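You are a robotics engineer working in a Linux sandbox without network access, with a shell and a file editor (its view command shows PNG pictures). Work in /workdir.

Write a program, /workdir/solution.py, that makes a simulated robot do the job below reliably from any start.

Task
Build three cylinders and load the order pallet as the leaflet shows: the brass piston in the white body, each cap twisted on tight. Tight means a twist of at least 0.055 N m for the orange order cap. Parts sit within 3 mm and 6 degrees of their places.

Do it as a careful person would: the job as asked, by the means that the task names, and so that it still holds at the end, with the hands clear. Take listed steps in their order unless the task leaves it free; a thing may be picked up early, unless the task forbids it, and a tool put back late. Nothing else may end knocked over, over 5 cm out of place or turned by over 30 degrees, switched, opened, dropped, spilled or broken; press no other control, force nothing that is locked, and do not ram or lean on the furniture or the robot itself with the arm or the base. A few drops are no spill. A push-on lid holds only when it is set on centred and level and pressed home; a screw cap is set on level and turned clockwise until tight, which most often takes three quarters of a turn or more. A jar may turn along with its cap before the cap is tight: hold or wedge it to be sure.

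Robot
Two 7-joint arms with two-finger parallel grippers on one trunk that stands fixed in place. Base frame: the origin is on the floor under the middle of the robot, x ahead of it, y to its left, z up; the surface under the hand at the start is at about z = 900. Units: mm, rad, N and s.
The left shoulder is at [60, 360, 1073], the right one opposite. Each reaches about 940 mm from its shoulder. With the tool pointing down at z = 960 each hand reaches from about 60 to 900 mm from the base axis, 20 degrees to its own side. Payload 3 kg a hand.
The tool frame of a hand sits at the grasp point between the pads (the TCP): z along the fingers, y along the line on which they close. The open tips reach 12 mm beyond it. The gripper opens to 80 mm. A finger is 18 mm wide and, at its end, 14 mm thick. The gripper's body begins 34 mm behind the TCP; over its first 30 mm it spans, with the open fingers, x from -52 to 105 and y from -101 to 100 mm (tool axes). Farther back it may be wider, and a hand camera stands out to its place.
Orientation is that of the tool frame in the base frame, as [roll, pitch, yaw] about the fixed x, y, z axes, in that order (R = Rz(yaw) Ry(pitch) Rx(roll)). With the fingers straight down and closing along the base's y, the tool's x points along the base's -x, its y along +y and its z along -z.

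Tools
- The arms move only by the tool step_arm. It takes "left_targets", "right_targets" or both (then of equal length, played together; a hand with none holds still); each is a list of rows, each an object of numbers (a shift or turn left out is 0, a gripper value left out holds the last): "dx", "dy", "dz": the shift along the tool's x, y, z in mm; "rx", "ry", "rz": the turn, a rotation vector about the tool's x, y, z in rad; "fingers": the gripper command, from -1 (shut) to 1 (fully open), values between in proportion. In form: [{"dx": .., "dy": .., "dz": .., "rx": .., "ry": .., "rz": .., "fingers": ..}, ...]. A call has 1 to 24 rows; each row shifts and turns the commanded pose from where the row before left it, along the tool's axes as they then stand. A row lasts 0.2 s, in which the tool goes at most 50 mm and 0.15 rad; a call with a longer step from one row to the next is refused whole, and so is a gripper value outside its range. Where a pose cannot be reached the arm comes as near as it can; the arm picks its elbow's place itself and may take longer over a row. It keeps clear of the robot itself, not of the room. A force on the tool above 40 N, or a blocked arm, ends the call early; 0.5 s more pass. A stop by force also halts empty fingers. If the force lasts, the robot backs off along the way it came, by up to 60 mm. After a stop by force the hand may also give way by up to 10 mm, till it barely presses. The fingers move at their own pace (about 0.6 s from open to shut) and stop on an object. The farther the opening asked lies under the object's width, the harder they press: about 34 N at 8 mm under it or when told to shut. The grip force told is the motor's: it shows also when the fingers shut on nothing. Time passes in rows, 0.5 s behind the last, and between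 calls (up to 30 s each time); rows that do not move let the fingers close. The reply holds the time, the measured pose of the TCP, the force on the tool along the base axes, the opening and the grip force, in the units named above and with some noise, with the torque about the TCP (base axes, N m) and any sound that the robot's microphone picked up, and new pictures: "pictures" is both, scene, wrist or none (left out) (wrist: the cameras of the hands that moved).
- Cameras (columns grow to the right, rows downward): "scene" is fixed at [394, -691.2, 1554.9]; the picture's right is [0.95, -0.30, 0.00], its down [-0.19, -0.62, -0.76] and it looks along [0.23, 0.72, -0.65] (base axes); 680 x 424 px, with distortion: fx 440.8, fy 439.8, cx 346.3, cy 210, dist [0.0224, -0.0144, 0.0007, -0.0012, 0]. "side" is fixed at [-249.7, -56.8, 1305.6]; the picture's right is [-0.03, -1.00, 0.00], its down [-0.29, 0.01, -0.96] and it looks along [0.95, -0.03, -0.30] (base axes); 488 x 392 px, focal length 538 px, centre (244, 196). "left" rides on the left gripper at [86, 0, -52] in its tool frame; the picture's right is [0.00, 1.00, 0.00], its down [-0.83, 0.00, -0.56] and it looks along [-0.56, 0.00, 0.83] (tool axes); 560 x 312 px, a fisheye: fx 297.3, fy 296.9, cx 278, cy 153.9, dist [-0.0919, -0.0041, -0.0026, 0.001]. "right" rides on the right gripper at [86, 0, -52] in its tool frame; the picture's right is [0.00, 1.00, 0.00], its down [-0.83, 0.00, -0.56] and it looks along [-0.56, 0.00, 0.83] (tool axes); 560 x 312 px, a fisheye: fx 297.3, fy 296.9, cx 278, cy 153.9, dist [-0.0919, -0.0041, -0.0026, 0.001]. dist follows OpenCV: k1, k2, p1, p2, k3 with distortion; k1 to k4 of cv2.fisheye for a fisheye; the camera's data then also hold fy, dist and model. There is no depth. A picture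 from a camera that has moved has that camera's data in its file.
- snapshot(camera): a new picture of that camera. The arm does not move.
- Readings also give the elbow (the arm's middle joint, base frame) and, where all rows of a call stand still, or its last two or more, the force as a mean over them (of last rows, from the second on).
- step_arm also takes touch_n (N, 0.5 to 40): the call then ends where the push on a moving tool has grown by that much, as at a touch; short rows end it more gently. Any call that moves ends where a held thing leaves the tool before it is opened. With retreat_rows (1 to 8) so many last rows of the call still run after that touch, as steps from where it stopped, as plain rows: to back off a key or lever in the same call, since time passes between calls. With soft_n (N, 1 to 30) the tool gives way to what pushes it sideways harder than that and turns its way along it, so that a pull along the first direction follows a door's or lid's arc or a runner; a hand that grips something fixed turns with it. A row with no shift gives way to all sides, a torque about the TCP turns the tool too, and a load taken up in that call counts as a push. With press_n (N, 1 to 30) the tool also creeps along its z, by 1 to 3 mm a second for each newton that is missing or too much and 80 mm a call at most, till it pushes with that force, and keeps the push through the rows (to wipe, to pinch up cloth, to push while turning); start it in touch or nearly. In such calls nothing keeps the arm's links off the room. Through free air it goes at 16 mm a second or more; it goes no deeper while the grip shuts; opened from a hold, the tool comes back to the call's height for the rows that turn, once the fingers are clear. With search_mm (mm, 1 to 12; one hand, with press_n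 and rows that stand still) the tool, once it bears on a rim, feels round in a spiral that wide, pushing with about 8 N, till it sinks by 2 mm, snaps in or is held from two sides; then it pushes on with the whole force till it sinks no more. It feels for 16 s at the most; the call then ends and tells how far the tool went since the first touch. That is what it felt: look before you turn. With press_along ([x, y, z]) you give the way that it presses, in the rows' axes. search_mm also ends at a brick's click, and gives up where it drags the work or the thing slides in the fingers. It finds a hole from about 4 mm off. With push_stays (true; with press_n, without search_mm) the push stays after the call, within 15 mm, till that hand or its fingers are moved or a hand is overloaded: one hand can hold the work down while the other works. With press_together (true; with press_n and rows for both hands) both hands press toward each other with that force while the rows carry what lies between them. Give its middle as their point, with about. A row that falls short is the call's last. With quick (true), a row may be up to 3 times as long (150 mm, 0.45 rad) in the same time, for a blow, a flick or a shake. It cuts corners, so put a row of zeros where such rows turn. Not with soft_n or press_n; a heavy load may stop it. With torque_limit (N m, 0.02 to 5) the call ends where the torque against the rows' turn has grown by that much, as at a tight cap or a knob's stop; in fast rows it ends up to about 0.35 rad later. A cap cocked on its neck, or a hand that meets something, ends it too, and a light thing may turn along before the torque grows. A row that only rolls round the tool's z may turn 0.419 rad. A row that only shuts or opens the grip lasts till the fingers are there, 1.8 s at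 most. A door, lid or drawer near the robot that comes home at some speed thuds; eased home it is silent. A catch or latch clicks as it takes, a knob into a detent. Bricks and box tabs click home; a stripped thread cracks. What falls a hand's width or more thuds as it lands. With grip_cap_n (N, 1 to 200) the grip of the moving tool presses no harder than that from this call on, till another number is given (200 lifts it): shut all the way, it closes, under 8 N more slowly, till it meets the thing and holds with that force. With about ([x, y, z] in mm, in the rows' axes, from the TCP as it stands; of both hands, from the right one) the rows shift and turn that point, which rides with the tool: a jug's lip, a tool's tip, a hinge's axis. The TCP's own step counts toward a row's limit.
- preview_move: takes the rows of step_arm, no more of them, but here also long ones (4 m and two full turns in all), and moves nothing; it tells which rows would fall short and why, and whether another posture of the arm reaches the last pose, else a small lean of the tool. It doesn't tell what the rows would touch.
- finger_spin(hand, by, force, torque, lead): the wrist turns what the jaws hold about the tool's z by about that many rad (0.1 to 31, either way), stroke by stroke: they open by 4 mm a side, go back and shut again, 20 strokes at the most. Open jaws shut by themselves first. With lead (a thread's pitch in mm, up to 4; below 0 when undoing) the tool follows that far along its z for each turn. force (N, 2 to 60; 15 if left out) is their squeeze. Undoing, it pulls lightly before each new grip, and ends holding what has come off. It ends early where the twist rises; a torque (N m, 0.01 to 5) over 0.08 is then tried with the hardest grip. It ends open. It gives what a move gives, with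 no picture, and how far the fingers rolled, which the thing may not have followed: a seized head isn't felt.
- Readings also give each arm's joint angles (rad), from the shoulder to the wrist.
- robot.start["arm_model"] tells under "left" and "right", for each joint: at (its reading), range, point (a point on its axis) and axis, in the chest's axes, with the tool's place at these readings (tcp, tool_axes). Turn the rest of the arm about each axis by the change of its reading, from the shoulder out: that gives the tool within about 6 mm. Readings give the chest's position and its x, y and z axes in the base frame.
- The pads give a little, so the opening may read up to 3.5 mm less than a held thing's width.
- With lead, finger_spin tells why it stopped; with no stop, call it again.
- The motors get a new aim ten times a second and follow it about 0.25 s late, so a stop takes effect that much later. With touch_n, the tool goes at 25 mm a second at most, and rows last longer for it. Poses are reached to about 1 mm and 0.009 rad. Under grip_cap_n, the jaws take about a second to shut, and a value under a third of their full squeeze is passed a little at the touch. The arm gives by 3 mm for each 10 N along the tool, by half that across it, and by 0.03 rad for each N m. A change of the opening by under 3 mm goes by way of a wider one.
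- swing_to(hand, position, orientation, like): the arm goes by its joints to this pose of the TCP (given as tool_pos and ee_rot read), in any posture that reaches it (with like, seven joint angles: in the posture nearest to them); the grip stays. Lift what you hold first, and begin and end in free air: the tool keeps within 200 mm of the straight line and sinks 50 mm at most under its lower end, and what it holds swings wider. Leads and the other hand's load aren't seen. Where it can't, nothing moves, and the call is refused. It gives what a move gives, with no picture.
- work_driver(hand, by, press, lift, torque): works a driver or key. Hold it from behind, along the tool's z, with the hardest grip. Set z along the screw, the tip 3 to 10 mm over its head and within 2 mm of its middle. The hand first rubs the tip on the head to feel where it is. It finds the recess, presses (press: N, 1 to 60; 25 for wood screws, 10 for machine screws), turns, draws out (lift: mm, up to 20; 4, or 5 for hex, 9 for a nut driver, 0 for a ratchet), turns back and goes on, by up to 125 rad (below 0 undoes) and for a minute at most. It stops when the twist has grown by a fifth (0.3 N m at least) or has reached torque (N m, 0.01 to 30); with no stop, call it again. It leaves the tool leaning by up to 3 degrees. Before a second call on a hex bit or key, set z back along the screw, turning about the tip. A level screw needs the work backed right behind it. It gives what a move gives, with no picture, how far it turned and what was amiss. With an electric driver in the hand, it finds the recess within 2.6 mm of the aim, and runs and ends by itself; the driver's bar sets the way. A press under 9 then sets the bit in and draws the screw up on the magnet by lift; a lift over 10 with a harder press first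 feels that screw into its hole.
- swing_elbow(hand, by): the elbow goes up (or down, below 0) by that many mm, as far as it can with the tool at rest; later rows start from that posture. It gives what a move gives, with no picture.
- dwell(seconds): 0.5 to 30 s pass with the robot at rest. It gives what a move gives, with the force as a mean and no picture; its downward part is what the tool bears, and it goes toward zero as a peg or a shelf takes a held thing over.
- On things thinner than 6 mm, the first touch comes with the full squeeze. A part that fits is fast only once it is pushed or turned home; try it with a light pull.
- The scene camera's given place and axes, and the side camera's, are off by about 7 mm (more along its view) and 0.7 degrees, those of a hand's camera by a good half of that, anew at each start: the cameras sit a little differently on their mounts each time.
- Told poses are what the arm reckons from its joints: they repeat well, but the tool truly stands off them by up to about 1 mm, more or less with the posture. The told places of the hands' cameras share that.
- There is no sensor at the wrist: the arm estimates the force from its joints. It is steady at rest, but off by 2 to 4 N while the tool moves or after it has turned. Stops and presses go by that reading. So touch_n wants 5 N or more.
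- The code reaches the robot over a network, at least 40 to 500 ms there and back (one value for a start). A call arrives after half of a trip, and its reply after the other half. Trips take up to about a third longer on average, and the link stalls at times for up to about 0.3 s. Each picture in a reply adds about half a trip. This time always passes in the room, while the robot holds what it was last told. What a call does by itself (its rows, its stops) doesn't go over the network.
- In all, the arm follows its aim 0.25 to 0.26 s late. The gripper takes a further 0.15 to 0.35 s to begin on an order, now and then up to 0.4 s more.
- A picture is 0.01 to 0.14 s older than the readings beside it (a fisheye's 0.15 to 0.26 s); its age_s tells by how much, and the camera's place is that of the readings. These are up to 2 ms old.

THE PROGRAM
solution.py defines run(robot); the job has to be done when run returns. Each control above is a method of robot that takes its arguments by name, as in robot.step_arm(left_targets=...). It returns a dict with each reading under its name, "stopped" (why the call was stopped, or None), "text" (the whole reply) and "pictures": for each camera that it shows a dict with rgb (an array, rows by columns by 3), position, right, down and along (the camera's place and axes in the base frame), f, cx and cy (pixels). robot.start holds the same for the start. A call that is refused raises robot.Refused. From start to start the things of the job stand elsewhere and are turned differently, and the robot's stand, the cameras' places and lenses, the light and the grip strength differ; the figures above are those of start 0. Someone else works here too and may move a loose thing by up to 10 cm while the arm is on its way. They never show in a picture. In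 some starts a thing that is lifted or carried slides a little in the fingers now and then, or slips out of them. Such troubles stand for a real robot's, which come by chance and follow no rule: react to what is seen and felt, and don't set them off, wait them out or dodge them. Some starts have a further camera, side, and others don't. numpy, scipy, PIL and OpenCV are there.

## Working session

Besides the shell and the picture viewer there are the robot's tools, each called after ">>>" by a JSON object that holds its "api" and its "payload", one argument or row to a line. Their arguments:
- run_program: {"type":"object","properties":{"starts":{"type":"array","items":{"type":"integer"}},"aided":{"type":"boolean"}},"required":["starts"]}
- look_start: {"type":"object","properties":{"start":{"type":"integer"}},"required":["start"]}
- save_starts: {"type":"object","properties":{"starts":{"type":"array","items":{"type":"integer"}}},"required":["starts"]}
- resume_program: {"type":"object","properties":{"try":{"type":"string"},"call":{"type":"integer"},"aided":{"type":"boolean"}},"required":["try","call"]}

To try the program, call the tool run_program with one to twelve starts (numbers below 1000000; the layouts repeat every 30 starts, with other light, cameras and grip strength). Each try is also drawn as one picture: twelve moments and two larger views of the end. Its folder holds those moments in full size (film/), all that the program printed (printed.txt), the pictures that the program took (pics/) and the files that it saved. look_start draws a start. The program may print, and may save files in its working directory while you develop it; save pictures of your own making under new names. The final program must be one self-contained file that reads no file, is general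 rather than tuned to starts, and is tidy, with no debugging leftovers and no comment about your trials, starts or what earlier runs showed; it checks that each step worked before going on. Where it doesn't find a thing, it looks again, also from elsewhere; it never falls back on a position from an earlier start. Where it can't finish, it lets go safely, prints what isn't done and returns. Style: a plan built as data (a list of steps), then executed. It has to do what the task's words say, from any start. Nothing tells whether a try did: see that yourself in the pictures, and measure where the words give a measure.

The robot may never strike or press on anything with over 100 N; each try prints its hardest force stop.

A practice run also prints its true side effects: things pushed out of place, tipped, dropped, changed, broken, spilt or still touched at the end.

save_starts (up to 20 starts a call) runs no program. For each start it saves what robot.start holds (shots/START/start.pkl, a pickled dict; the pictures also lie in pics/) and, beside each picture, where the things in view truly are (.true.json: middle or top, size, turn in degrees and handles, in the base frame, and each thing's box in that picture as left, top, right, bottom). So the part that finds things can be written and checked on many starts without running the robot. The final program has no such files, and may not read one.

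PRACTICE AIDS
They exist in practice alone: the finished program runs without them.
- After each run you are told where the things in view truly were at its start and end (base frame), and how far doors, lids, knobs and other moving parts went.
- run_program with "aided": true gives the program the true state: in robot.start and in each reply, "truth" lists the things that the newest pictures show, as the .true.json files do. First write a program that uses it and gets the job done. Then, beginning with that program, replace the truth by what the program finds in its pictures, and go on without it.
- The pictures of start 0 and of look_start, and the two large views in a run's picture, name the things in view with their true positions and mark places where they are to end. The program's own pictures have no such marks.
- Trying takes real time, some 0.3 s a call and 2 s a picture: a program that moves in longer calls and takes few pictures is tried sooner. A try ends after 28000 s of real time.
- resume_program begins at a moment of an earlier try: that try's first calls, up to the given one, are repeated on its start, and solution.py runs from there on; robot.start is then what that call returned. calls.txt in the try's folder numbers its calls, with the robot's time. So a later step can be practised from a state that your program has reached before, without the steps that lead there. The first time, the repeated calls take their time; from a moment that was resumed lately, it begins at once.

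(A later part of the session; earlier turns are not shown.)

View /tmp/a.png

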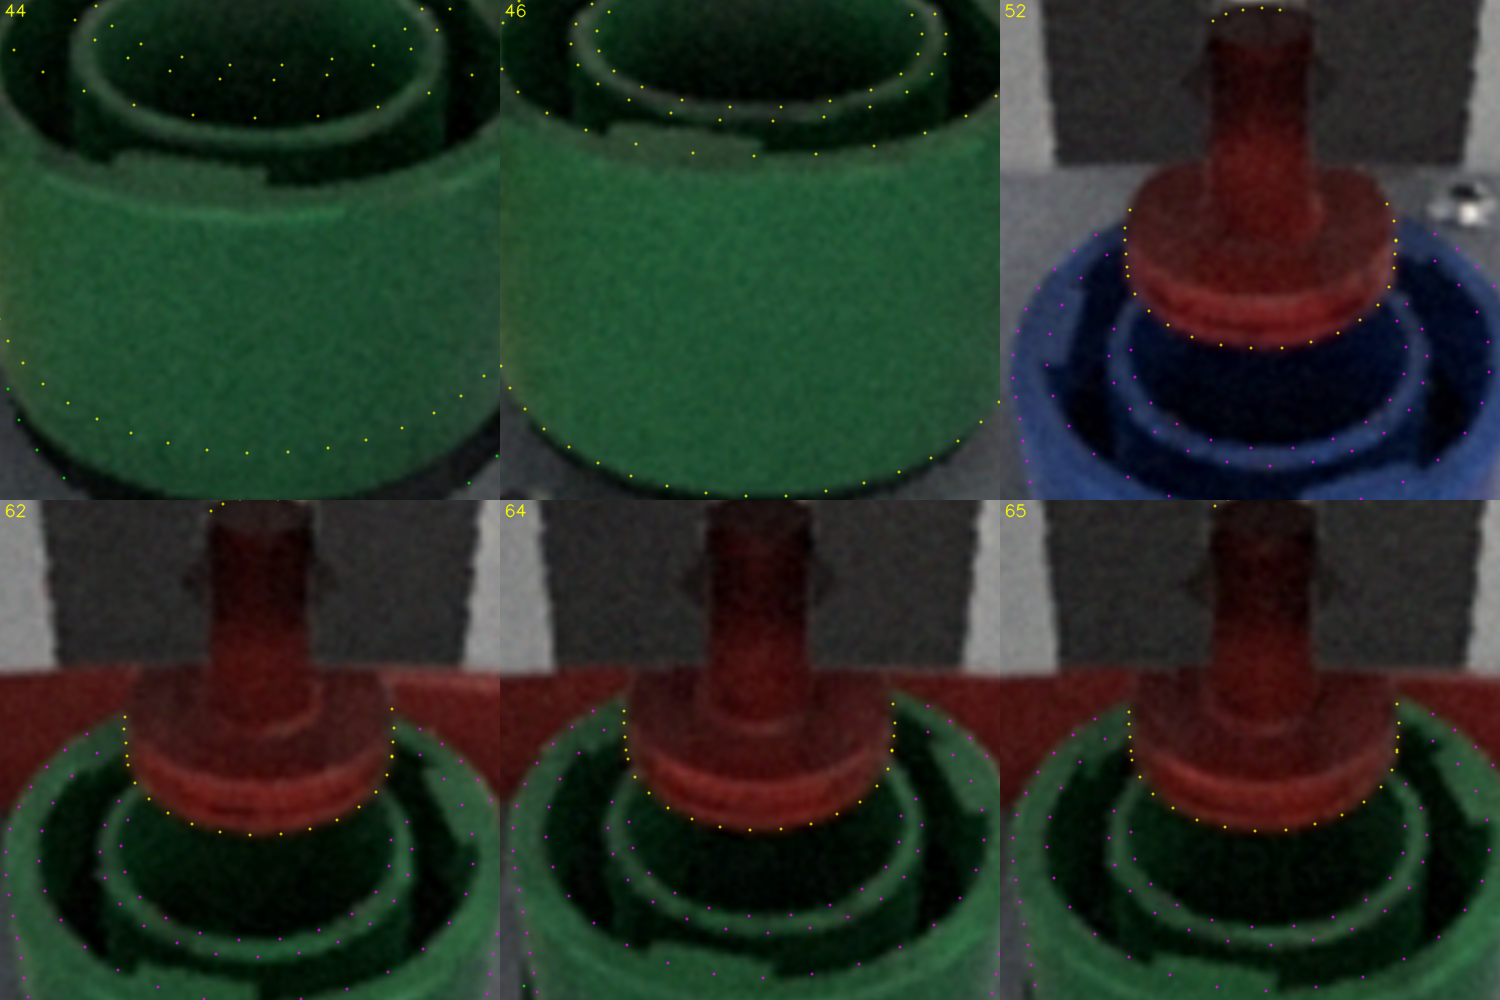

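```bash
cd /workdir && grep -v '^$' runs/018_start19/printed.txt | awk '/spring|seek|setback|put_down|raised|stopped/' | grep -v 'survey\|evidence' | cut -c1-200 | head -50; grep -v '^$' runs/018_start19/printed.txt | awk '{ if (match($0,/#[0-9]+/)) n=substr($0,RSTART+1,RLENGTH-1)+0; if (n>=150 && n<=240) print }' | grep 'measure:' | cut -c1-150
```

```text
#106 t238 pick> right spring at [  10.35 -223.65    3.9 ] cost 0.1 h4 p-0.00 open 28
#120 t272 pick> right spring at [ 112.71 -236.      0.  ] cost 0.2 h4 p-0.00 open 28
#131 t299 pick> right spring at [107.13 -30.16   0.  ] cost 4.4 h4 p-0.00 open 20
#137   pick raised the spring is not where it was seen
setback, load the spring (green pocket): the spring is not where it was seen
#141   seek: [('spring', 0.85, -9, -325)]
#141 t325 pick> left spring at [ -10.   -325.29    0.  ] cost 1.0 h-95 p-0.00 open 28
#144   pick raised the spring is not where it was seen
setback, load the spring (green pocket): the spring is not where it was seen
#148   seek: [('spring', 0.83, -41, -65)]
#148 t345 pick> left spring at [-41.22 -65.67  59.5 ] cost 0.2 h4 p-0.00 open 28
#154   pick raised the spring is not where it was seen
setback, load the spring (green pocket): the spring is not where it was seen
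#158   seek: [('spring', 0.97, -39, -59)]
#158 t360 pick> left spring at [-39.67 -59.04  59.5 ] cost 0.2 h4 p-0.00 open 28
#164   pick raised the spring is not where it was seen
setback, load the spring (green pocket): the spring is not where it was seen
#168   seek: [('spring', 0.91, -39, -59)]
#168 t375 pick> left spring at [-39.64 -59.12  59.5 ] cost 0.2 h4 p-0.00 open 28
#174   pick raised the spring is not where it was seen
setback, load the spring (green pocket): the spring is not where it was seen
#178   seek: [('spring', 0.88, -39, -68)]
#178 t390 pick> left spring at [-39.3  -68.53  59.5 ] cost 0.2 h4 p-0.00 open 28
#184   pick raised the spring is not where it was seen
setback, load the spring (green pocket): the spring is not where it was seen
#188   seek: [('spring', 0.86, -41, -60)]
#188 t405 pick> left spring at [-41.23 -60.01  59.5 ] cost 0.2 h4 p-0.00 open 28
#194   pick raised the spring is not where it was seen
setback, load the spring (green pocket): the spring is not where it was seen
#198   seek: [('spring', 0.85, 21, -57, 'L89')]
#198 t419 pick> right spring at [ 20.53 -64.85  63.75] cost 7.4 h84 p0.30 open 28
#201   pick raised the spring is not where it was seen
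setback, load the spring (green pocket): the spring is not where it was seen
#208   measure_held raised the cap has slipped out
#208   place raised the cap has slipped out
setback, load the cap (blue pocket): the cap has slipped out
#212   seek: [('cap', 0.96, -33, -269)]
#216   pick raised the cap is not where it was seen
setback, load the cap (blue pocket): the cap is not where it was seen
#220   seek: [('cap', 0.96, -32, -270)]
#221   pick raised the cap has to be gripped in another way
setback, load the cap (blue pocket): the cap has to be gripped in another way
#228   pick raised the cap is not where it was seen
setback, load the cap (blue pocket): the cap is not where it was seen
#232   seek: [('cap', 0.96, -32, -267)]
#249   grip_cap: left stroke 1.9 raised 0.9 w38.5 h44 p-0.00 z 973.6
#269   put_down: [('cap', 0.21, 11, -248)]
#288   grip_cap: right stroke 1.4 raised 1.2 w38.5 h-125 p-0.00 z 970.8
not done: load the spring (green pocket); load the cap (green pocket); tighten the cap (green pocket)
#150   measure: v75 True [ 476.65 -114.87  959.7 ] lean 0 [0.39]  T red [484, -119] y-2 t0 z[937, 958] | black [485, -119] y-50 t0 z[942, 956] | blue 
#159   measure: v78 True [ 475.41 -114.96  959.7 ] lean 0 [0.64]  T red [484, -119] y-2 t0 z[937, 958] | black [485, -119] y-50 t0 z[942, 956] | blue 
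#160   measure: v79 True [ 475.65 -115.23  959.7 ] lean 0 [0.42]  T red [484, -119] y-2 t0 z[937, 958] | black [485, -119] y-50 t0 z[942, 956] | blue 
#169   measure: v82 True [ 476.06 -116.03  959.7 ] lean 0 [0.6]  T red [484, -119] y-2 t0 z[937, 958] | black [485, -119] y-50 t0 z[942, 956] | blue [
#170   measure: v83 True [ 476.25 -116.18  959.7 ] lean 0 [0.54]  T red [484, -119] y-2 t0 z[937, 958] | black [485, -119] y-50 t0 z[942, 956] | blue 
#179   measure: v86 True [ 475.77 -115.95  959.7 ] lean 0 [0.48]  T red [484, -119] y-2 t0 z[937, 958] | black [485, -119] y-50 t0 z[942, 956] | blue 
#180   measure: v87 True [ 475.82 -115.77  959.7 ] lean 0 [0.48]  T red [484, -119] y-2 t0 z[937, 958] | black [485, -119] y-50 t0 z[942, 956] | blue 
#189   measure: v90 True [ 477.07 -115.08  959.7 ] lean 0 [0.32]  T red [484, -119] y-2 t0 z[937, 958] | black [485, -119] y-50 t0 z[942, 956] | blue 
#190   measure: v91 True [ 475.8  -115.62  959.7 ] lean 0 [0.41]  T red [484, -119] y-2 t0 z[937, 958] | black [485, -119] y-50 t0 z[942, 956] | blue 
#200   measure: v94 True [ 515.07 -167.43  963.95] lean 90 [0.36]  T white [530, -164] y-100 t0 z[934, 957] | brass [530, -164] y100 t0 z[937, 958] | 
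#201   measure: v95 False [ 515.07 -167.43  963.95] lean 90 [0.27]  T white [530, -164] y-100 t0 z[934, 957] | brass [530, -164] y100 t0 z[937, 958] |
#203   measure: v96 True [ 324.48 -277.02  904.1 ] lean 0 [1.0]  T orange [325, -277] y-117 t0 z[904, 912]
#204   measure: v97 True [ 324.01 -277.09  904.1 ] lean 0 [0.94]  T orange [325, -277] y-117 t0 z[904, 912]
#213   measure: v101 True [ 334.25 -267.55  904.1 ] lean 0 [1.0]  T orange [335, -267] y-143 t0 z[904, 912]
#214   measure: v102 True [ 333.15 -267.13  904.1 ] lean 0 [0.83]  T orange [335, -267] y-143 t0 z[904, 912]
#221   measure: v105 True [ 334.07 -267.34  904.1 ] lean 0 [0.91]  T orange [335, -267] y-143 t0 z[904, 912]
#225   measure: v107 True [ 335.26 -267.49  904.1 ] lean 0 [0.98]  T orange [335, -267] y-143 t0 z[904, 912]
#226   measure: v108 True [ 334.21 -267.24  904.1 ] lean 0 [0.82]  T orange [335, -267] y-143 t0 z[904, 912]
#233   measure: v111 True [ 336.11 -266.42  904.1 ] lean 0 [0.89]  T orange [336, -266] y-143 t0 z[904, 912]
#234   measure: v112 True [ 335.86 -265.73  904.1 ] lean 0 [0.89]  T orange [336, -266] y-143 t0 z[904, 912]
```

```bash
cd /workdir; wc -l src/*.py; cat tools/build.sh; cat src/a_base.py src/b1_vision.py
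```

```text
  142 src/a_base.py
  310 src/b1_vision.py
   85 src/b2_things.py
   96 src/c_reach.py
   65 src/d_find.py
  135 src/e_arm.py
  359 src/f_cell.py
  194 src/g1_plan.py
  249 src/g2_hands.py
  120 src/h_job.py
   33 src/z_dev.py
 1788 total
#!/bin/bash
# build.sh [experiment]  -> solution.py
cd /workdir; if [ -z "$1" ]; then cat src/[a-y]*.py > solution.py; else cat src/[a-z]*.py exp/$1.py > solution.py; fi; python3 -c "import solution" && wc -l solution.py
"""Builds three cylinders on the order pallet and loads the data carrier, as the leaflet shows.

Everything is found with the hand cameras, which are first calibrated on the pallet.  Lengths are in
mm.  The pallet's frame has its origin in the middle of the top plate, x toward the leaflet, y to the
left; a part's frame has its origin in the middle of its foot and z along its axis.
"""
import math
from collections import Counter
from dataclasses import dataclass, field, replace
from itertools import product

import cv2
import numpy as np
from scipy.ndimage import gaussian_filter1d
from scipy.optimize import least_squares
from scipy.spatial.transform import Rotation

# ---------------------------------------------------------------- geometry

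UP = np.array([0.0, 0.0, 1.0])


def unit(v):
    return v / (np.linalg.norm(v, axis=-1, keepdims=True) + 1e-12)


def wrap(angle):
    return (angle + math.pi) % (2 * math.pi) - math.pi


def turn(vector):
    return cv2.Rodrigues(np.asarray(vector, float))[0]


def turn_vector(matrix):
    return Rotation.from_matrix(matrix).as_rotvec()


def swing(a, b):
    """The shortest turn that takes direction a to direction b."""
    axis = np.cross(a, b)
    if np.linalg.norm(axis) < 1e-6:
        axis = np.cross(a, [0.6, 0.8, 0.0])
    return turn(unit(axis) * math.acos(np.clip(a @ b, -1, 1)))


def fingers_down(heading, pitch=0.0):
    """Tool axes with the camera facing along heading and the fingers swung forward by pitch."""
    return turn(UP * heading) @ turn([0, -pitch, 0]) @ np.diag([-1.0, 1.0, -1.0])


@dataclass(frozen=True, eq=False)
class Pose:
    p: np.ndarray
    R: np.ndarray = field(default_factory=lambda: np.eye(3))

    def __call__(self, points):
        return np.asarray(points, float) @ self.R.T + self.p

    def __matmul__(self, other):
        return Pose(self(other.p), self.R @ other.R)

    def local(self, points):
        return (np.asarray(points, float) - self.p) @ self.R

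    def inverse(self):
        return Pose(-self.p @ self.R, self.R.T)

    def moved(self, shift):
        return Pose(self.p + shift, self.R)

    def raised(self, height):
        return self.moved(UP * height)

    def at_height(self, z):
        return self.raised(z - self.p[2])

    def turned(self, angle, about=None):
        """Turned round the vertical through a point."""
        about, R = self.p if about is None else about, turn(UP * angle)
        return Pose(about + R @ (self.p - about), R @ self.R)

    def nudged(self, step):
        """Shifted by step[:3] and turned by step[3:], both along its own axes."""
        return self @ Pose(np.asarray(step[:3], float), turn(step[3:6]))

    @property
    def axis(self):
        return self.R[:, 2]

    @property
    def lean(self):
        return math.acos(np.clip(self.R[2, 2], -1, 1))

    @property
    def heading(self):
        return math.atan2(-self.R[0, 1], self.R[1, 1])


def flat(x, y, z, heading=0.0):
    return Pose(np.array([x, y, z], float), turn(UP * heading))


def gap(a, b):
    """Distance between two points, seen from above."""
    return math.hypot(a[0] - b[0], a[1] - b[1])


def grid(*ranges):
    return np.stack(np.meshgrid(*ranges, indexing='ij'), -1).reshape(-1, len(ranges)).astype(float)


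def span(low, high, step):
    return np.linspace(low, high, max(2, math.ceil(abs(high - low) / step) + 1))


def spokes(count):
    angles = np.arange(count) * 2 * math.pi / count
    return np.stack([np.cos(angles), np.sin(angles), 0 * angles], 1)


def box_distance(points, low, high):
    """Signed distance from points to an axis-aligned box."""
    out = np.maximum(low - points, points - high)
    return np.linalg.norm(np.maximum(out, 0), axis=-1) + np.minimum(out.max(-1), 0)


def box_hides(eye, points, low, high):
    """Which lines of sight from eye to points pass through an axis-aligned box."""
    way = points - eye + 1e-9
    a, b = (low - eye) / way, (high - eye) / way
    enter, leave = np.minimum(a, b).max(-1), np.maximum(a, b).min(-1)
    return (enter < leave) & (enter < 1) & (leave > 0)


def cylinder_hides(eye, points, radius, bottom, top):
    """Which lines of sight from eye to points pass through a cylinder round the z axis."""
    way = points - eye + 1e-9
    a, b = (bottom - eye[2]) / way[:, 2], (top - eye[2]) / way[:, 2]
    enter, leave = np.maximum(np.minimum(a, b), 0), np.minimum(np.maximum(a, b), 1)
    nearest = np.clip(-(way[:, :2] @ eye[:2]) / (way[:, :2] ** 2).sum(1), enter, leave)
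    return (enter < leave) & (np.linalg.norm(eye[:2] + nearest[:, None] * way[:, :2], axis=1) < radius)

# ---------------------------------------------------------------- pictures

# hue and its tolerance in degrees, least and most saturation
COLOURS = {
    'red': (1, 10, 0.40, 9), 'orange': (20, 9, 0.55, 9), 'brass': (45, 14, 0.27, 0.80),
    'yellow': (46, 11, 0.64, 9), 'beige': (39, 16, 0.18, 0.62),
    'green': (137, 40, 0.25, 9), 'blue': (-139, 28, 0.42, 9),
}
CHROMA = np.array([[1, -0.5, -0.5], [0, 0.866, -0.866]], np.float32)


def ramp(x, width):
    return np.clip(0.5 + x / width, 0, 1)


def white_balance(rgb):
    """Channel gains that make most of a picture grey."""
    pixels = rgb[::4, ::4].reshape(-1, 3).astype(np.float32)
    pixels = pixels[(pixels.min(1) > 25) & (pixels.max(1) < 250)]
    if len(pixels) < 100:
        return np.ones(3, np.float32)
    return 1 / np.median(pixels / pixels.mean(1, keepdims=True), axis=0)


class View:
    """A picture, its camera, and the things known to block its sight."""

    def __init__(self, picture, balance=None):
        self.lens = {key: picture.get(key) for key in ('f', 'fy', 'cx', 'cy', 'dist', 'model')}
        self.rgb = picture['rgb'].astype(np.float32) * (white_balance(picture['rgb']) if balance is None else balance)
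        u, _, v = np.linalg.svd(np.array([picture['right'], picture['down'], picture['along']], float).T)
        self.told = self.camera = Pose(np.array(picture['position'], float), u @ v)
        self.blockers, self.layers = [], {}

    def project(self, points, camera=None):
        q, lens = (camera or self.camera).local(points), self.lens
        r = np.hypot(q[..., 0], q[..., 1]) + 1e-9
        if lens['model'] == 'fisheye':
            angle, k = np.minimum(np.arctan2(r, q[..., 2]), 1.5), lens['dist']
            a2 = angle * angle
            scale = angle * (1 + a2 * (k[0] + a2 * (k[1] + a2 * (k[2] + a2 * k[3])))) / r
        else:
            scale = 1 / np.maximum(q[..., 2], r / 3)
            if lens['dist'] is not None:
                a2 = np.minimum((r * scale) ** 2, 1)
                scale = scale * (1 + a2 * (lens['dist'][0] + a2 * lens['dist'][1]))
        return np.stack([lens['f'] * scale * q[..., 0] + lens['cx'],
                         (lens['fy'] or lens['f']) * scale * q[..., 1] + lens['cy']], -1)

    def shows(self, pixels, border=5):
        height, width = self.rgb.shape[:2]
        x, y = pixels[..., 0], pixels[..., 1]
        inside = (x > border) & (x < width - border) & (y > border) & (y < height - border)
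        if self.lens['model'] == 'fisheye':
            inside &= np.hypot(x - self.lens['cx'], y - self.lens['cy']) < 0.92 * self.lens['f']
        return inside

    def sees(self, points, blockers=()):
        seen = self.shows(self.project(points))
        for blocker in (*self.blockers, *blockers):
            seen &= ~blocker.hides(self.camera.p, points)
        return seen

    def level(self, pose, point, z):
        """The pose moved along the line of sight to one of its points, until that is at height z."""
        point = pose(point)
        way = point - self.camera.p
        return pose.moved(way * (z - point[2]) / way[2])

    def layer(self, tone, linear=False):
        """How much each pixel has this tone; a linear layer keeps blurred edges in their true place."""
        if (tone, linear) not in self.layers:
            self.layers[tone, linear] = self.make_layer(tone, linear).astype(np.float32)
        return self.layers[tone, linear]

    def make_layer(self, tone, linear):
        if tone in ('light', 'dark'):
            grey, sign = self.rgb.mean(2), 1 if tone == 'light' else -1
            return sign * (grey if linear else 2.5 * np.log(cv2.GaussianBlur(grey, (0, 0), 0.6) + 12))
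        hue, tolerance, least, most = COLOURS[tone]
        along = np.array([math.cos(math.radians(hue)), math.sin(math.radians(hue))], np.float32)
        if linear:
            return self.rgb @ (along @ CHROMA)
        smooth = cv2.GaussianBlur(self.rgb, (0, 0), 0.7)
        chroma = smooth @ CHROMA.T
        strength, aside = chroma @ along, np.abs(chroma @ [-along[1], along[0]])
        saturation = strength / (smooth.mean(2) + 4)
        return (ramp(tolerance - np.degrees(np.arctan2(aside, strength)), 0.6 * tolerance)
                * ramp(saturation - least, 0.6 * least) * ramp(most - saturation, 0.15))


def sample(image, pixels):
    shape = pixels.shape[:-1]
    rows = pixels.reshape(shape[0], -1, 2).astype(np.float32)
    values = cv2.remap(image, rows, None, cv2.INTER_LINEAR, borderMode=cv2.BORDER_REPLICATE)
    return values.reshape(shape + image.shape[2:])


# ---------------------------------------------------------------- shapes

def facing(points, tangents, outward, eye):
    """Edge points with tangents so directed that the edge's own tone lies on one side in every picture."""
    side = np.sign((np.cross(tangents, outward) * (points - eye)).sum(1))
    return points, tangents * side[:, None]


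def ring(x, y, z, radius, count):
    """A level circle as points, tangents and outward directions; a radius below 0 turns it inside out."""
    out = spokes(count)
    return [x, y, z] + abs(radius) * out, np.cross(UP, out), math.copysign(1, radius) * out


def line(a, b, outward, step):
    count = max(3, round(math.dist(a, b) / step))
    points = np.linspace(a, b, 2 * count + 1)[1::2]
    return points, np.tile(unit(np.subtract(b, a)), (count, 1)), np.tile(np.asarray(outward, float), (count, 1))


def rectangle(x0, x1, y0, y1, z, step, corner=1.5):
    return [line([x0, y0 + corner, z], [x0, y1 - corner, z], [-1, 0, 0], step),
            line([x1, y0 + corner, z], [x1, y1 - corner, z], [1, 0, 0], step),
            line([x0 + corner, y0, z], [x1 - corner, y0, z], [0, -1, 0], step),
            line([x0 + corner, y1, z], [x1 - corner, y1, z], [0, 1, 0], step)]


def joined(pieces):
    return [np.vstack(arrays) for arrays in zip(*pieces)]


class Drawing:
    """Fixed edges by tone, the boxes that block sight, and points of the surface."""

    def __init__(self, strokes, boxes, cloud):
        self.strokes = {tone: joined(pieces) for tone, pieces in strokes.items()}
        self.boxes, self.cloud = np.array(boxes, float), cloud

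    def edges(self, eye):
        return [(tone, *facing(*stroke, eye)) for tone, stroke in self.strokes.items()]

    def hides(self, eye, points):
        hidden = np.zeros(len(points), bool)
        for low, high in self.boxes:
            hidden |= box_hides(eye, points, low, high)
        return hidden


class Lathe:
    """A stack of bevelled cylinders (radius, bottom, top) of one tone, with rings (radius, height) on top."""

    def __init__(self, tone, stack, rings=(), bevel=0.2):
        self.tone, self.stack, self.rings, self.bevel = tone, stack, rings, bevel
        self.radius, self.height = max(c[0] for c in stack), stack[-1][2]
        self.cloud = np.vstack([spokes(max(6, round(1.5 * r))) * r + UP * z for radius, bottom, top in stack
                                for r in span(radius, 0, 7) for z in ((bottom, top) if r == radius else (top,))])

    def hides(self, eye, points, margin=1.0, skip=None):
        hidden = np.zeros(len(points), bool)
        for index, (radius, bottom, top) in enumerate(self.stack):
            if index != skip:
                hidden |= cylinder_hides(eye, points, radius + margin, bottom - margin, top + margin)
        return hidden

    def silhouette(self, eye):
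        pieces = []
        for index, (radius, bottom, top) in enumerate(self.stack):
            own = []
            for z, up in ((bottom + self.bevel, -1), (top - self.bevel, 1)):
                points, tangents, out = ring(0, 0, z, radius, int(12 + 1.8 * radius))
                keep = ((out * (eye - points)).sum(1) > 0) != (up * (eye[2] - z) > 0)
                own.append((points[keep], tangents[keep], out[keep] + up * UP))
            distance = math.hypot(eye[0], eye[1])
            for side in (-1, 1) if distance > 1.5 * radius else ():
                angle = math.atan2(eye[1], eye[0]) + side * math.acos(radius / distance)
                out = np.array([math.cos(angle), math.sin(angle), 0])
                own.append(line(radius * out + UP * bottom, radius * out + UP * top, out, 2.5))
            points, tangents, out = joined(own)
            free = ~self.hides(eye, eye + 2 * (points - eye), 0.6, skip=index)
            pieces.append((points[free], tangents[free], out[free]))
        return joined(pieces)

    def edges(self, eye):
        found = [(self.tone, *facing(*self.silhouette(eye), eye))]
        if self.rings and eye[2] > self.height + 0.25 * math.hypot(eye[0], eye[1]):
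            circles = joined([ring(0, 0, z, r, int(8 + 1.4 * abs(r))) for r, z in self.rings])
            found.append(('light', *facing(*circles, eye)))
        return found


@dataclass(eq=False)
class Thing:
    shape: object
    pose: Pose
    name: str = ''
    score: float = 0.0

    def hides(self, eye, points):
        return self.shape.hides(self.pose.local(eye), self.pose.local(points))

    @property
    def cloud(self):
        return self.pose(self.shape.cloud)

    @property
    def fallen(self):
        return self.pose.lean > 0.5

    @property
    def middle(self):
        return self.pose(UP * self.shape.height / 2)


# ---------------------------------------------------------------- fitting shapes to pictures

def visible_edges(shape, pose, view, blockers):
    """The edges that this view should show, in the shape's frame, and their share of all edges."""
    edges, total = [], 0
    for tone, points, tangents in shape.edges(pose.local(view.camera.p)):
        seen = view.sees(pose(points), blockers)
        total += len(points)
        if seen.any():
            edges.append((tone, points[seen], tangents[seen]))
    return edges, sum(len(edge[1]) for edge in edges) / max(total, 1)


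def pixels_and_normals(view, points, tangents):
    pixels = view.project(points)
    along = unit(view.project(points + 0.2 * tangents) - pixels)
    return pixels, np.stack([-along[..., 1], along[..., 0]], -1)


def contrast(shape, pose, shifts, views, blockers=(), reach=1.6):
    """How well the views show the shape's edges, from -1 to 1, for each shift of the pose."""
    total, count = np.zeros(len(shifts)), 0
    for view in views:
        for tone, points, tangents in visible_edges(shape, pose, view, blockers)[0]:
            pixels, normals = pixels_and_normals(view, pose(points) + shifts[:, None], tangents @ pose.R.T)
            layer = view.layer(tone)
            step = sample(layer, pixels - reach * normals) - sample(layer, pixels + reach * normals)
            total += (np.tanh(2 * step) * view.shows(pixels)).sum(1)
            count += len(points)
    return total / max(count, 20)


def search(shape, poses, radius, step, views, blockers=(), reach=1.6):
    """The best of these poses, each shifted sideways by up to radius, with its contrast."""
    offsets = np.arange(-(radius // step), radius // step + 1) * step
    shifts, best = grid(offsets, offsets, [0]), (-1.0, poses[0])
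    for pose in poses:
        scores = contrast(shape, pose, shifts, views, blockers, reach)
        if scores.max() > best[0]:
            best = scores.max(), pose.moved(shifts[scores.argmax()])
    return best


def find_edges(shape, pose, view, blockers, reach):
    """Looks across each expected edge: the points found, their pixels and normals, and how many were sought."""
    steps, found, sought = np.arange(-reach - 2, reach + 2.1, 0.5), [], 0
    for tone, points, tangents in visible_edges(shape, pose, view, blockers)[0]:
        pixels, normals = pixels_and_normals(view, pose(points), tangents @ pose.R.T)
        across = pixels[:, None] + steps[:, None] * normals[:, None]
        slope = -2 * gaussian_filter1d(sample(view.layer(tone, True), across), 1.4, axis=1, order=1)
        slope /= sample(view.layer('light', True), across).mean(1, keepdims=True) + 20
        rows, peak = np.arange(len(points)), 4 + slope[:, 4:-4].argmax(1)
        before, at, after = (slope[rows, peak + k] for k in (-1, 0, 1))
        offset = steps[peak] + 0.25 * (before - after) / np.minimum(before - 2 * at + after, -1e-6)
        good = (at > 0.025) & (at >= before) & (at >= after)
        if tone in COLOURS:
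            good &= sample(view.layer(tone), pixels + (offset[:, None] - 2) * normals) > 0.3
        found.append((points[good], (pixels + offset[:, None] * normals)[good], normals[good]))
        sought += len(points)
    return (*(joined(found) if found else (np.zeros((0, 3)), np.zeros((0, 2)), np.zeros((0, 2)))), sought)


def misses(view, pose, marks, camera=None):
    points, pixels, normals, _ = marks
    return ((view.project(pose(points), camera) - pixels) * normals).sum(1)


def solve(errors, x, spread, scale):
    """Robust least squares on pixel errors; each unknown is drawn toward 0 within its spread."""
    free = spread > 0

    def residuals(y):
        full = np.zeros(len(x))
        full[free] = y * spread[free]
        e = errors(full)
        return np.concatenate([np.sign(e) * scale * np.sqrt(np.log1p((e / scale) ** 2)), y])

    result = np.zeros(len(x))
    result[free] = least_squares(residuals, x[free] / spread[free], max_nfev=12, xtol=1e-3).x * spread[free]
    return result


def refine(shape, pose, spread, views, blockers=(), reaches=(4, 2.5, 2), frame=None):
    """The pose that fits the edges best, and the share of the edges that lie where it puts them.

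    spread tells how far the pose may be off along and about the axes of frame.
    """
    frame, x = frame or pose, np.zeros(6)
    offset = frame.inverse() @ pose
    for reach in reaches:
        marks = [find_edges(shape, frame.nudged(x) @ offset, view, blockers, reach) for view in views]

        def errors(y):
            tried = frame.nudged(y) @ offset
            return np.concatenate([misses(view, tried, m) for view, m in zip(views, marks)])

        x = solve(errors, x, np.asarray(spread, float), reach / 3)
    return frame.nudged(x) @ offset, (np.abs(errors(x)) < 1.1).sum() / max(sum(m[3] for m in marks), 20)
```

```bash
cd /workdir; cat src/b2_things.py src/c_reach.py src/d_find.py
```

```text
# ---------------------------------------------------------------- the things of the job

PALLET_HEIGHT, POCKET_DEPTH, POCKET_RADIUS = 41.0, 6.5, 20.5
TRAY_FLOOR, TRAY_RIM = 3.9, 9.0
POCKETS = {'green': (32.9, 57.35), 'white': (32.9, -57.35), 'blue': (-32.9, -57.35), 'carrier': (-32.9, 57.35)}

PALLET = Drawing(
    {'dark': [ring(x, y, 0, POCKET_RADIUS, 36) for x, y in POCKETS.values()] + [ring(0, 0, 0, 2.4, 8)],
     'green': rectangle(30.1, 50.05, -22, 22, 0, 3),
     'light': rectangle(-51.4, -38.4, -28.1, 24.05, 0, 3)},
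    [[[-56, -84, -PALLET_HEIGHT], [56, 84, -0.3]], [[-62, -89, -PALLET_HEIGHT], [62, 89, -12]]],
    np.vstack([grid(span(-55, 55, 5), span(-83, 83, 5), [0]),
               grid([-61, 61], span(-88, 88, 5), [-12, -26]), grid(span(-61, 61, 5), [-88, 88], [-12, -26])]))


def tray(tone, depth, width):
    x, y = depth / 2, width / 2
    rim = np.vstack([grid([-x, 3 - x, x - 3, x], span(-y, y, 3), [TRAY_RIM - 1.5]),
                     grid(span(-x, x, 3), [-y, 3 - y, y - 3, y], [TRAY_RIM - 1.5])])
    shape = Drawing({tone: rectangle(-x, x, -y, y, TRAY_RIM - 1, 8, corner=10)}, [], rim)
    shape.half = np.array([x, y])
    return shape


class Easel(Drawing):
    """The leaflet: a sheet that leans back over its base plate.  Its frame lies in the middle of its foot."""
    LEAN, DEPTH, HALF, HEIGHT = 138.0, 193.0, 210.0, 265.0

    def __init__(self):
        y, slope = self.HALF, np.array([self.LEAN, 0, self.HEIGHT])
        sheet = np.vstack([grid([0], span(-y, y, 10), [0]) + t * slope for t in span(0, 1, 0.03)])
        sides = [line([0, side, 0], [0, side, 0] + slope / 2, [0, side, 0], 7) for side in (-y, y)]
        super().__init__({'light': [line([0, -y, 1], [0, y, 1], [-1, 0, -1], 10), *sides]},
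                         [[[-3, -y - 3, -5], [self.DEPTH + 5, y + 3, 14]]],
                         np.vstack([sheet, grid(span(0, self.DEPTH, 6), [-y, y], [2])]))

    def hides(self, eye, points):
        shear = np.array([[1, 0, 0], [0, 1, 0], [-self.LEAN / self.HEIGHT, 0, 1]])
        high = np.array([6, self.HALF + 3, self.HEIGHT + 3])
        return super().hides(eye, points) | box_hides(eye @ shear, points @ shear, [-6, -high[1], 0], high)


EASEL = Easel()
PARTS_TRAY, BODY_TRAY = tray('light', 156, 200), tray('beige', 156, 124)
KEY_SET = Drawing(
    {'red': [line([-18, -50, 0], [-18, 50, 0], [-1, 0, -1], 5), line([18, -50, 28], [18, 50, 28], [1, 0, 1], 5),
             *(line([-18, y, 0], [-18, y, 28], [0, y, 0], 4) for y in (-52.5, 52.5))]},
    [[[-20, -55, -2], [20, 55, 30]]], grid(span(-18, 18, 4), span(-52.5, 52.5, 4), [28]))


@dataclass(frozen=True, eq=False)
class Kind:
    shape: Lathe
    holds: tuple  # heights of the finger tips over the foot when it is gripped, the best first
    width: float  # width at those heights
    entered: float  # how far the foot is under the rim of its place once it is surely in
    sink: float  # and how far once it is seated

    @property
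    def lying_hold(self):
        """Where along its axis it is gripped once it has fallen over."""
        return self.holds[0] + 1 if self.width < self.shape.radius else self.shape.height / 2


def body(tone, height, bore):
    rings = [(-17.1, height), (12.3, height - 0.55), (-bore, height - 0.55)]
    shape = Lathe(tone, [(19.8, 0, height)], rings + [(19.8, height)] * (tone == 'light'), 0.15)
    return Kind(shape, (height - 11,), 39.6, 4, POCKET_DEPTH)


def piston(tone, radius, sink):
    return Kind(Lathe(tone, [(radius, 0, 4), (3.7, 4, 21)], bevel=0.55), (14,), 7.4, 5, sink)


KINDS = {
    'blue body': body('blue', 25, 10.65),
    'white body': body('light', 22, 8.75),
    'green body': body('green', 25, 10.65),
    'data carrier': Kind(Lathe('yellow', [(20, 0, 18)], bevel=0.6), (10,), 40, 4, POCKET_DEPTH),
    'brass piston': piston('brass', 7.9, 19.5),
    'red piston': piston('red', 9.8, 22.5),
    'spring': Kind(Lathe('dark', [(7.25, 0, 14)]), (7.5, 10), 14.5, 3, 17),
    'cap': Kind(Lathe('orange', [(14.5, 0, 4.2), (19.9, 4.2, 8.3)]), (3.3, 5.3), 39.8, 1.5, 4.2),
}

# ---------------------------------------------------------------- what an arm can reach, and what it would hit

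FINGER_TIP, FINGER_HALF = 11.9, 9.0
CAMERA_PLACE, CAMERA_AXIS = np.array([86.0, 0.0, -52.0]), unit(np.array([-0.56, 0.0, 0.83]))
UPPER_ARM, FOREARM, WRIST_OFFSET, WRIST_BEHIND = 326.6, 392.8, 88.0, 207.0
FOREARM_BEND, ARM_RADIUS = 0.212, 62.0
SHORTEST_REACH, LONGEST_REACH = 216.0, 714.0
ROLL_RANGE, LEAST_BEND = (-3.42, 1.85), 0.3
HAND_BOXES = np.array([
    [[-22, -104, -150], [22, 104, -34]],
    [[-54, -19, -86], [-22, 19, -46]],
    [[72, -14, -85], [107, 14, -46]],
    [[22, -9, -105], [80, 9, -68]],
    [[-90, -70, -170], [60, 70, -112]],
], float)


def finger_boxes(opening):
    """Both fingers as boxes in the tool frame, the tips first."""
    half, boxes = opening / 2, []
    for width, thick, top, bottom in ((FINGER_HALF, 15, -8, FINGER_TIP), (10, 22, -16, -8), (11, 28, -34, -16)):
        boxes.append([[-width, half, top], [width, half + thick, bottom]])
        boxes.append([[-width, -half - thick, top], [width, -half, bottom]])
    return np.array(boxes, float)


class Reach:
    """An arm with its elbow up, in the plane through shoulder and wrist."""

    def __init__(self, shoulder):
        self.shoulder = np.asarray(shoulder, float)
        self.side = math.copysign(1, self.shoulder[1])

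    def posture(self, tool):
        """Elbow, wrist, the point behind the hand, the wrist's bend and the hand's roll."""
        behind = tool.p - WRIST_BEHIND * tool.axis
        forearm = unit(behind - self.shoulder)
        for _ in range(3):
            ahead = unit(forearm - tool.axis * (forearm @ tool.axis))
            wrist = behind - WRIST_OFFSET * ahead
            length = np.linalg.norm(wrist - self.shoulder)
            along = (wrist - self.shoulder) / length
            above = unit(UP - along * along[2])
            foot = min(UPPER_ARM, (UPPER_ARM ** 2 - FOREARM ** 2 + length ** 2) / (2 * length))
            rise = math.sqrt(max(0, UPPER_ARM ** 2 - foot ** 2))
            dip = math.atan2(rise, length - foot) + FOREARM_BEND
            forearm = along * math.cos(dip) - above * math.sin(dip)
        roll = self.side * math.atan2(-ahead @ tool.R[:, 1], -ahead @ tool.R[:, 0])
        middle = sum(ROLL_RANGE) / 2
        bend = math.copysign(math.acos(np.clip(forearm @ tool.axis, -1, 1)), ahead @ along)
        return self.shoulder + along * foot + above * rise, wrist, behind, bend, middle + wrap(roll - middle)

    def strain(self, tool):
        """0 for an easy pose, about 1 near the limits of the joints, inf beyond them."""
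        _, wrist, _, bend, roll = self.posture(tool)
        length = np.linalg.norm(wrist - self.shoulder)
        spare = min(roll - ROLL_RANGE[0], ROLL_RANGE[1] - roll, bend - LEAST_BEND)
        slack = min(length - SHORTEST_REACH, LONGEST_REACH - length)
        if slack < 0 or spare < 0:
            return math.inf
        return max(0, 1 - slack / 24) + max(0, 1 - spare / 0.35)

    def bones(self, tool):
        """Points along the middle of wrist and forearm."""
        elbow, wrist, behind, _, _ = self.posture(tool)
        return np.vstack([np.linspace(behind, wrist, 3), np.linspace(wrist, elbow, 9)[1:]])

    def heading(self, tool):
        """The tool's heading, counted the way round that the wrist can roll."""
        out = tool.p - self.shoulder
        guess = math.atan2(out[1], out[0]) + self.side * self.posture(tool)[4]
        return guess + wrap(tool.heading - guess)

    def between(self, a, b, step=42.0, angle=0.14):
        """Poses from a (left out) to b, no farther apart than step and angle."""
        first, last = self.heading(a), self.heading(b)
        start, end = turn(-UP * first) @ a.R, turn(-UP * last) @ b.R
        tilt = turn_vector(start.T @ end)
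        count = math.ceil(max(np.linalg.norm(b.p - a.p) / step,
                              (abs(last - first) + np.linalg.norm(tilt)) / angle, 1e-6))
        return [Pose(a.p + t * (b.p - a.p), turn(UP * (first + t * (last - first))) @ start @ turn(t * tilt))
                for t in np.arange(1, count + 1) / count]

    def clearance(self, tool, opening, cloud, table):
        """The least distance from fingers, hand and forearm to a cloud of points and to the table."""
        local = tool.local(cloud[np.linalg.norm(cloud - tool.p, axis=1) < 230])
        boxes = np.vstack([finger_boxes(opening), HAND_BOXES])
        lowest = tool.p[2] + (boxes * tool.R[2]).min(1).sum(1)
        least = min(lowest[2:].min() - table, 8 * (lowest[:2].min() - table), 40)
        if len(local):
            least = min(least, box_distance(local[:, None], boxes[:, 0], boxes[:, 1]).min())
        tall = cloud[cloud[:, 2] > table + 90]
        if len(tall):
            least = min(least, np.linalg.norm(tall[:, None] - self.bones(tool), axis=2).min() - ARM_RADIUS)
        return least

# ---------------------------------------------------------------- finding things

def peaks(image, smooth, apart, least, most):
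    """Rows and columns of the highest local maxima."""
    image = cv2.GaussianBlur(image, (0, 0), smooth)
    top = (image >= cv2.dilate(image, np.ones((apart, apart), np.uint8))) & (image > least)
    rows, columns = np.nonzero(top)
    order = np.argsort(-image[rows, columns])[:most]
    return list(zip(rows[order], columns[order]))


def plane(frame, xs, ys, z=0.0):
    return frame(grid(xs, ys, [z])).reshape(len(xs), len(ys), 3)


def pallet_guesses(views, top):
    """Poses of the pallet, the likeliest first, from patches that may be its green label."""
    guesses, label = [], np.array([40.0, 0, 0])
    for view in views:
        points = plane(flat(0, 0, top), np.arange(100, 1100, 3), np.arange(-800, 800, 3))
        pixels = view.project(points)
        green = sample(view.layer('green'), pixels) * view.shows(pixels)
        for row, column in peaks(green, 3, 13, 0.35, 8):
            poses = [Pose(points[row, column] - turn(UP * a) @ label, turn(UP * a))
                     for a in np.radians(np.arange(0, 360, 10))]
            _, pose = search(PALLET, poses, 3, 3, [view], reach=3.5)
            poses = [pose.turned(a, pose(label)) for a in np.radians([-4, -2, 0, 2, 4])]
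            guesses.append(search(PALLET, poses, 3, 1, [view], reach=2))
    return sorted(guesses, key=lambda guess: -guess[0])


def locate(shape, expected, radius, angle, views, blockers):
    """A large thing that stands somewhere near expected, or None."""
    poses = [expected.turned(a) for a in span(-angle, angle, 0.035)]
    _, pose = search(shape, poses, radius, 5, views, blockers, reach=4)
    score, pose = search(shape, [pose.turned(a) for a in span(-0.02, 0.02, 0.01)], 5, 1, views, blockers, reach=2)
    return Thing(shape, pose, score=score) if score > 0.2 else None


def salience(view, tone):
    """Where in the picture a part of this tone may be."""
    if tone in COLOURS:
        return view.layer(tone)
    size = 15 if tone == 'dark' else 11
    return cv2.morphologyEx(view.layer(tone), cv2.MORPH_TOPHAT, np.ones((size, size), np.uint8))


def resting(shape, point, axis):
    """The pose of a part that has its middle over point, its axis along axis, and rests at point's height."""
    R = swing(UP, axis)
    lowest = min(z * axis[2] - r * math.hypot(*axis[:2]) for r, *ends in shape.stack for z in ends)
    return Pose(np.array([*(point - axis * shape.height / 2)[:2], point[2] - lowest]), R)


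def droop(shape):
    """How far the axis of a lying part dips toward its narrow top."""
    (wide, _, shoulder), (narrow, _, top) = shape.stack[0], shape.stack[-1]
    return math.atan2(max(0, wide - narrow), top - shoulder)


def fallen_axes(shape):
    """The directions that the axis of a part may have once it has fallen over."""
    lying = list(spokes(12) * math.cos(droop(shape)) - UP * math.sin(droop(shape)))
    return [-UP] if shape.stack[0][0] < shape.radius else lying
```

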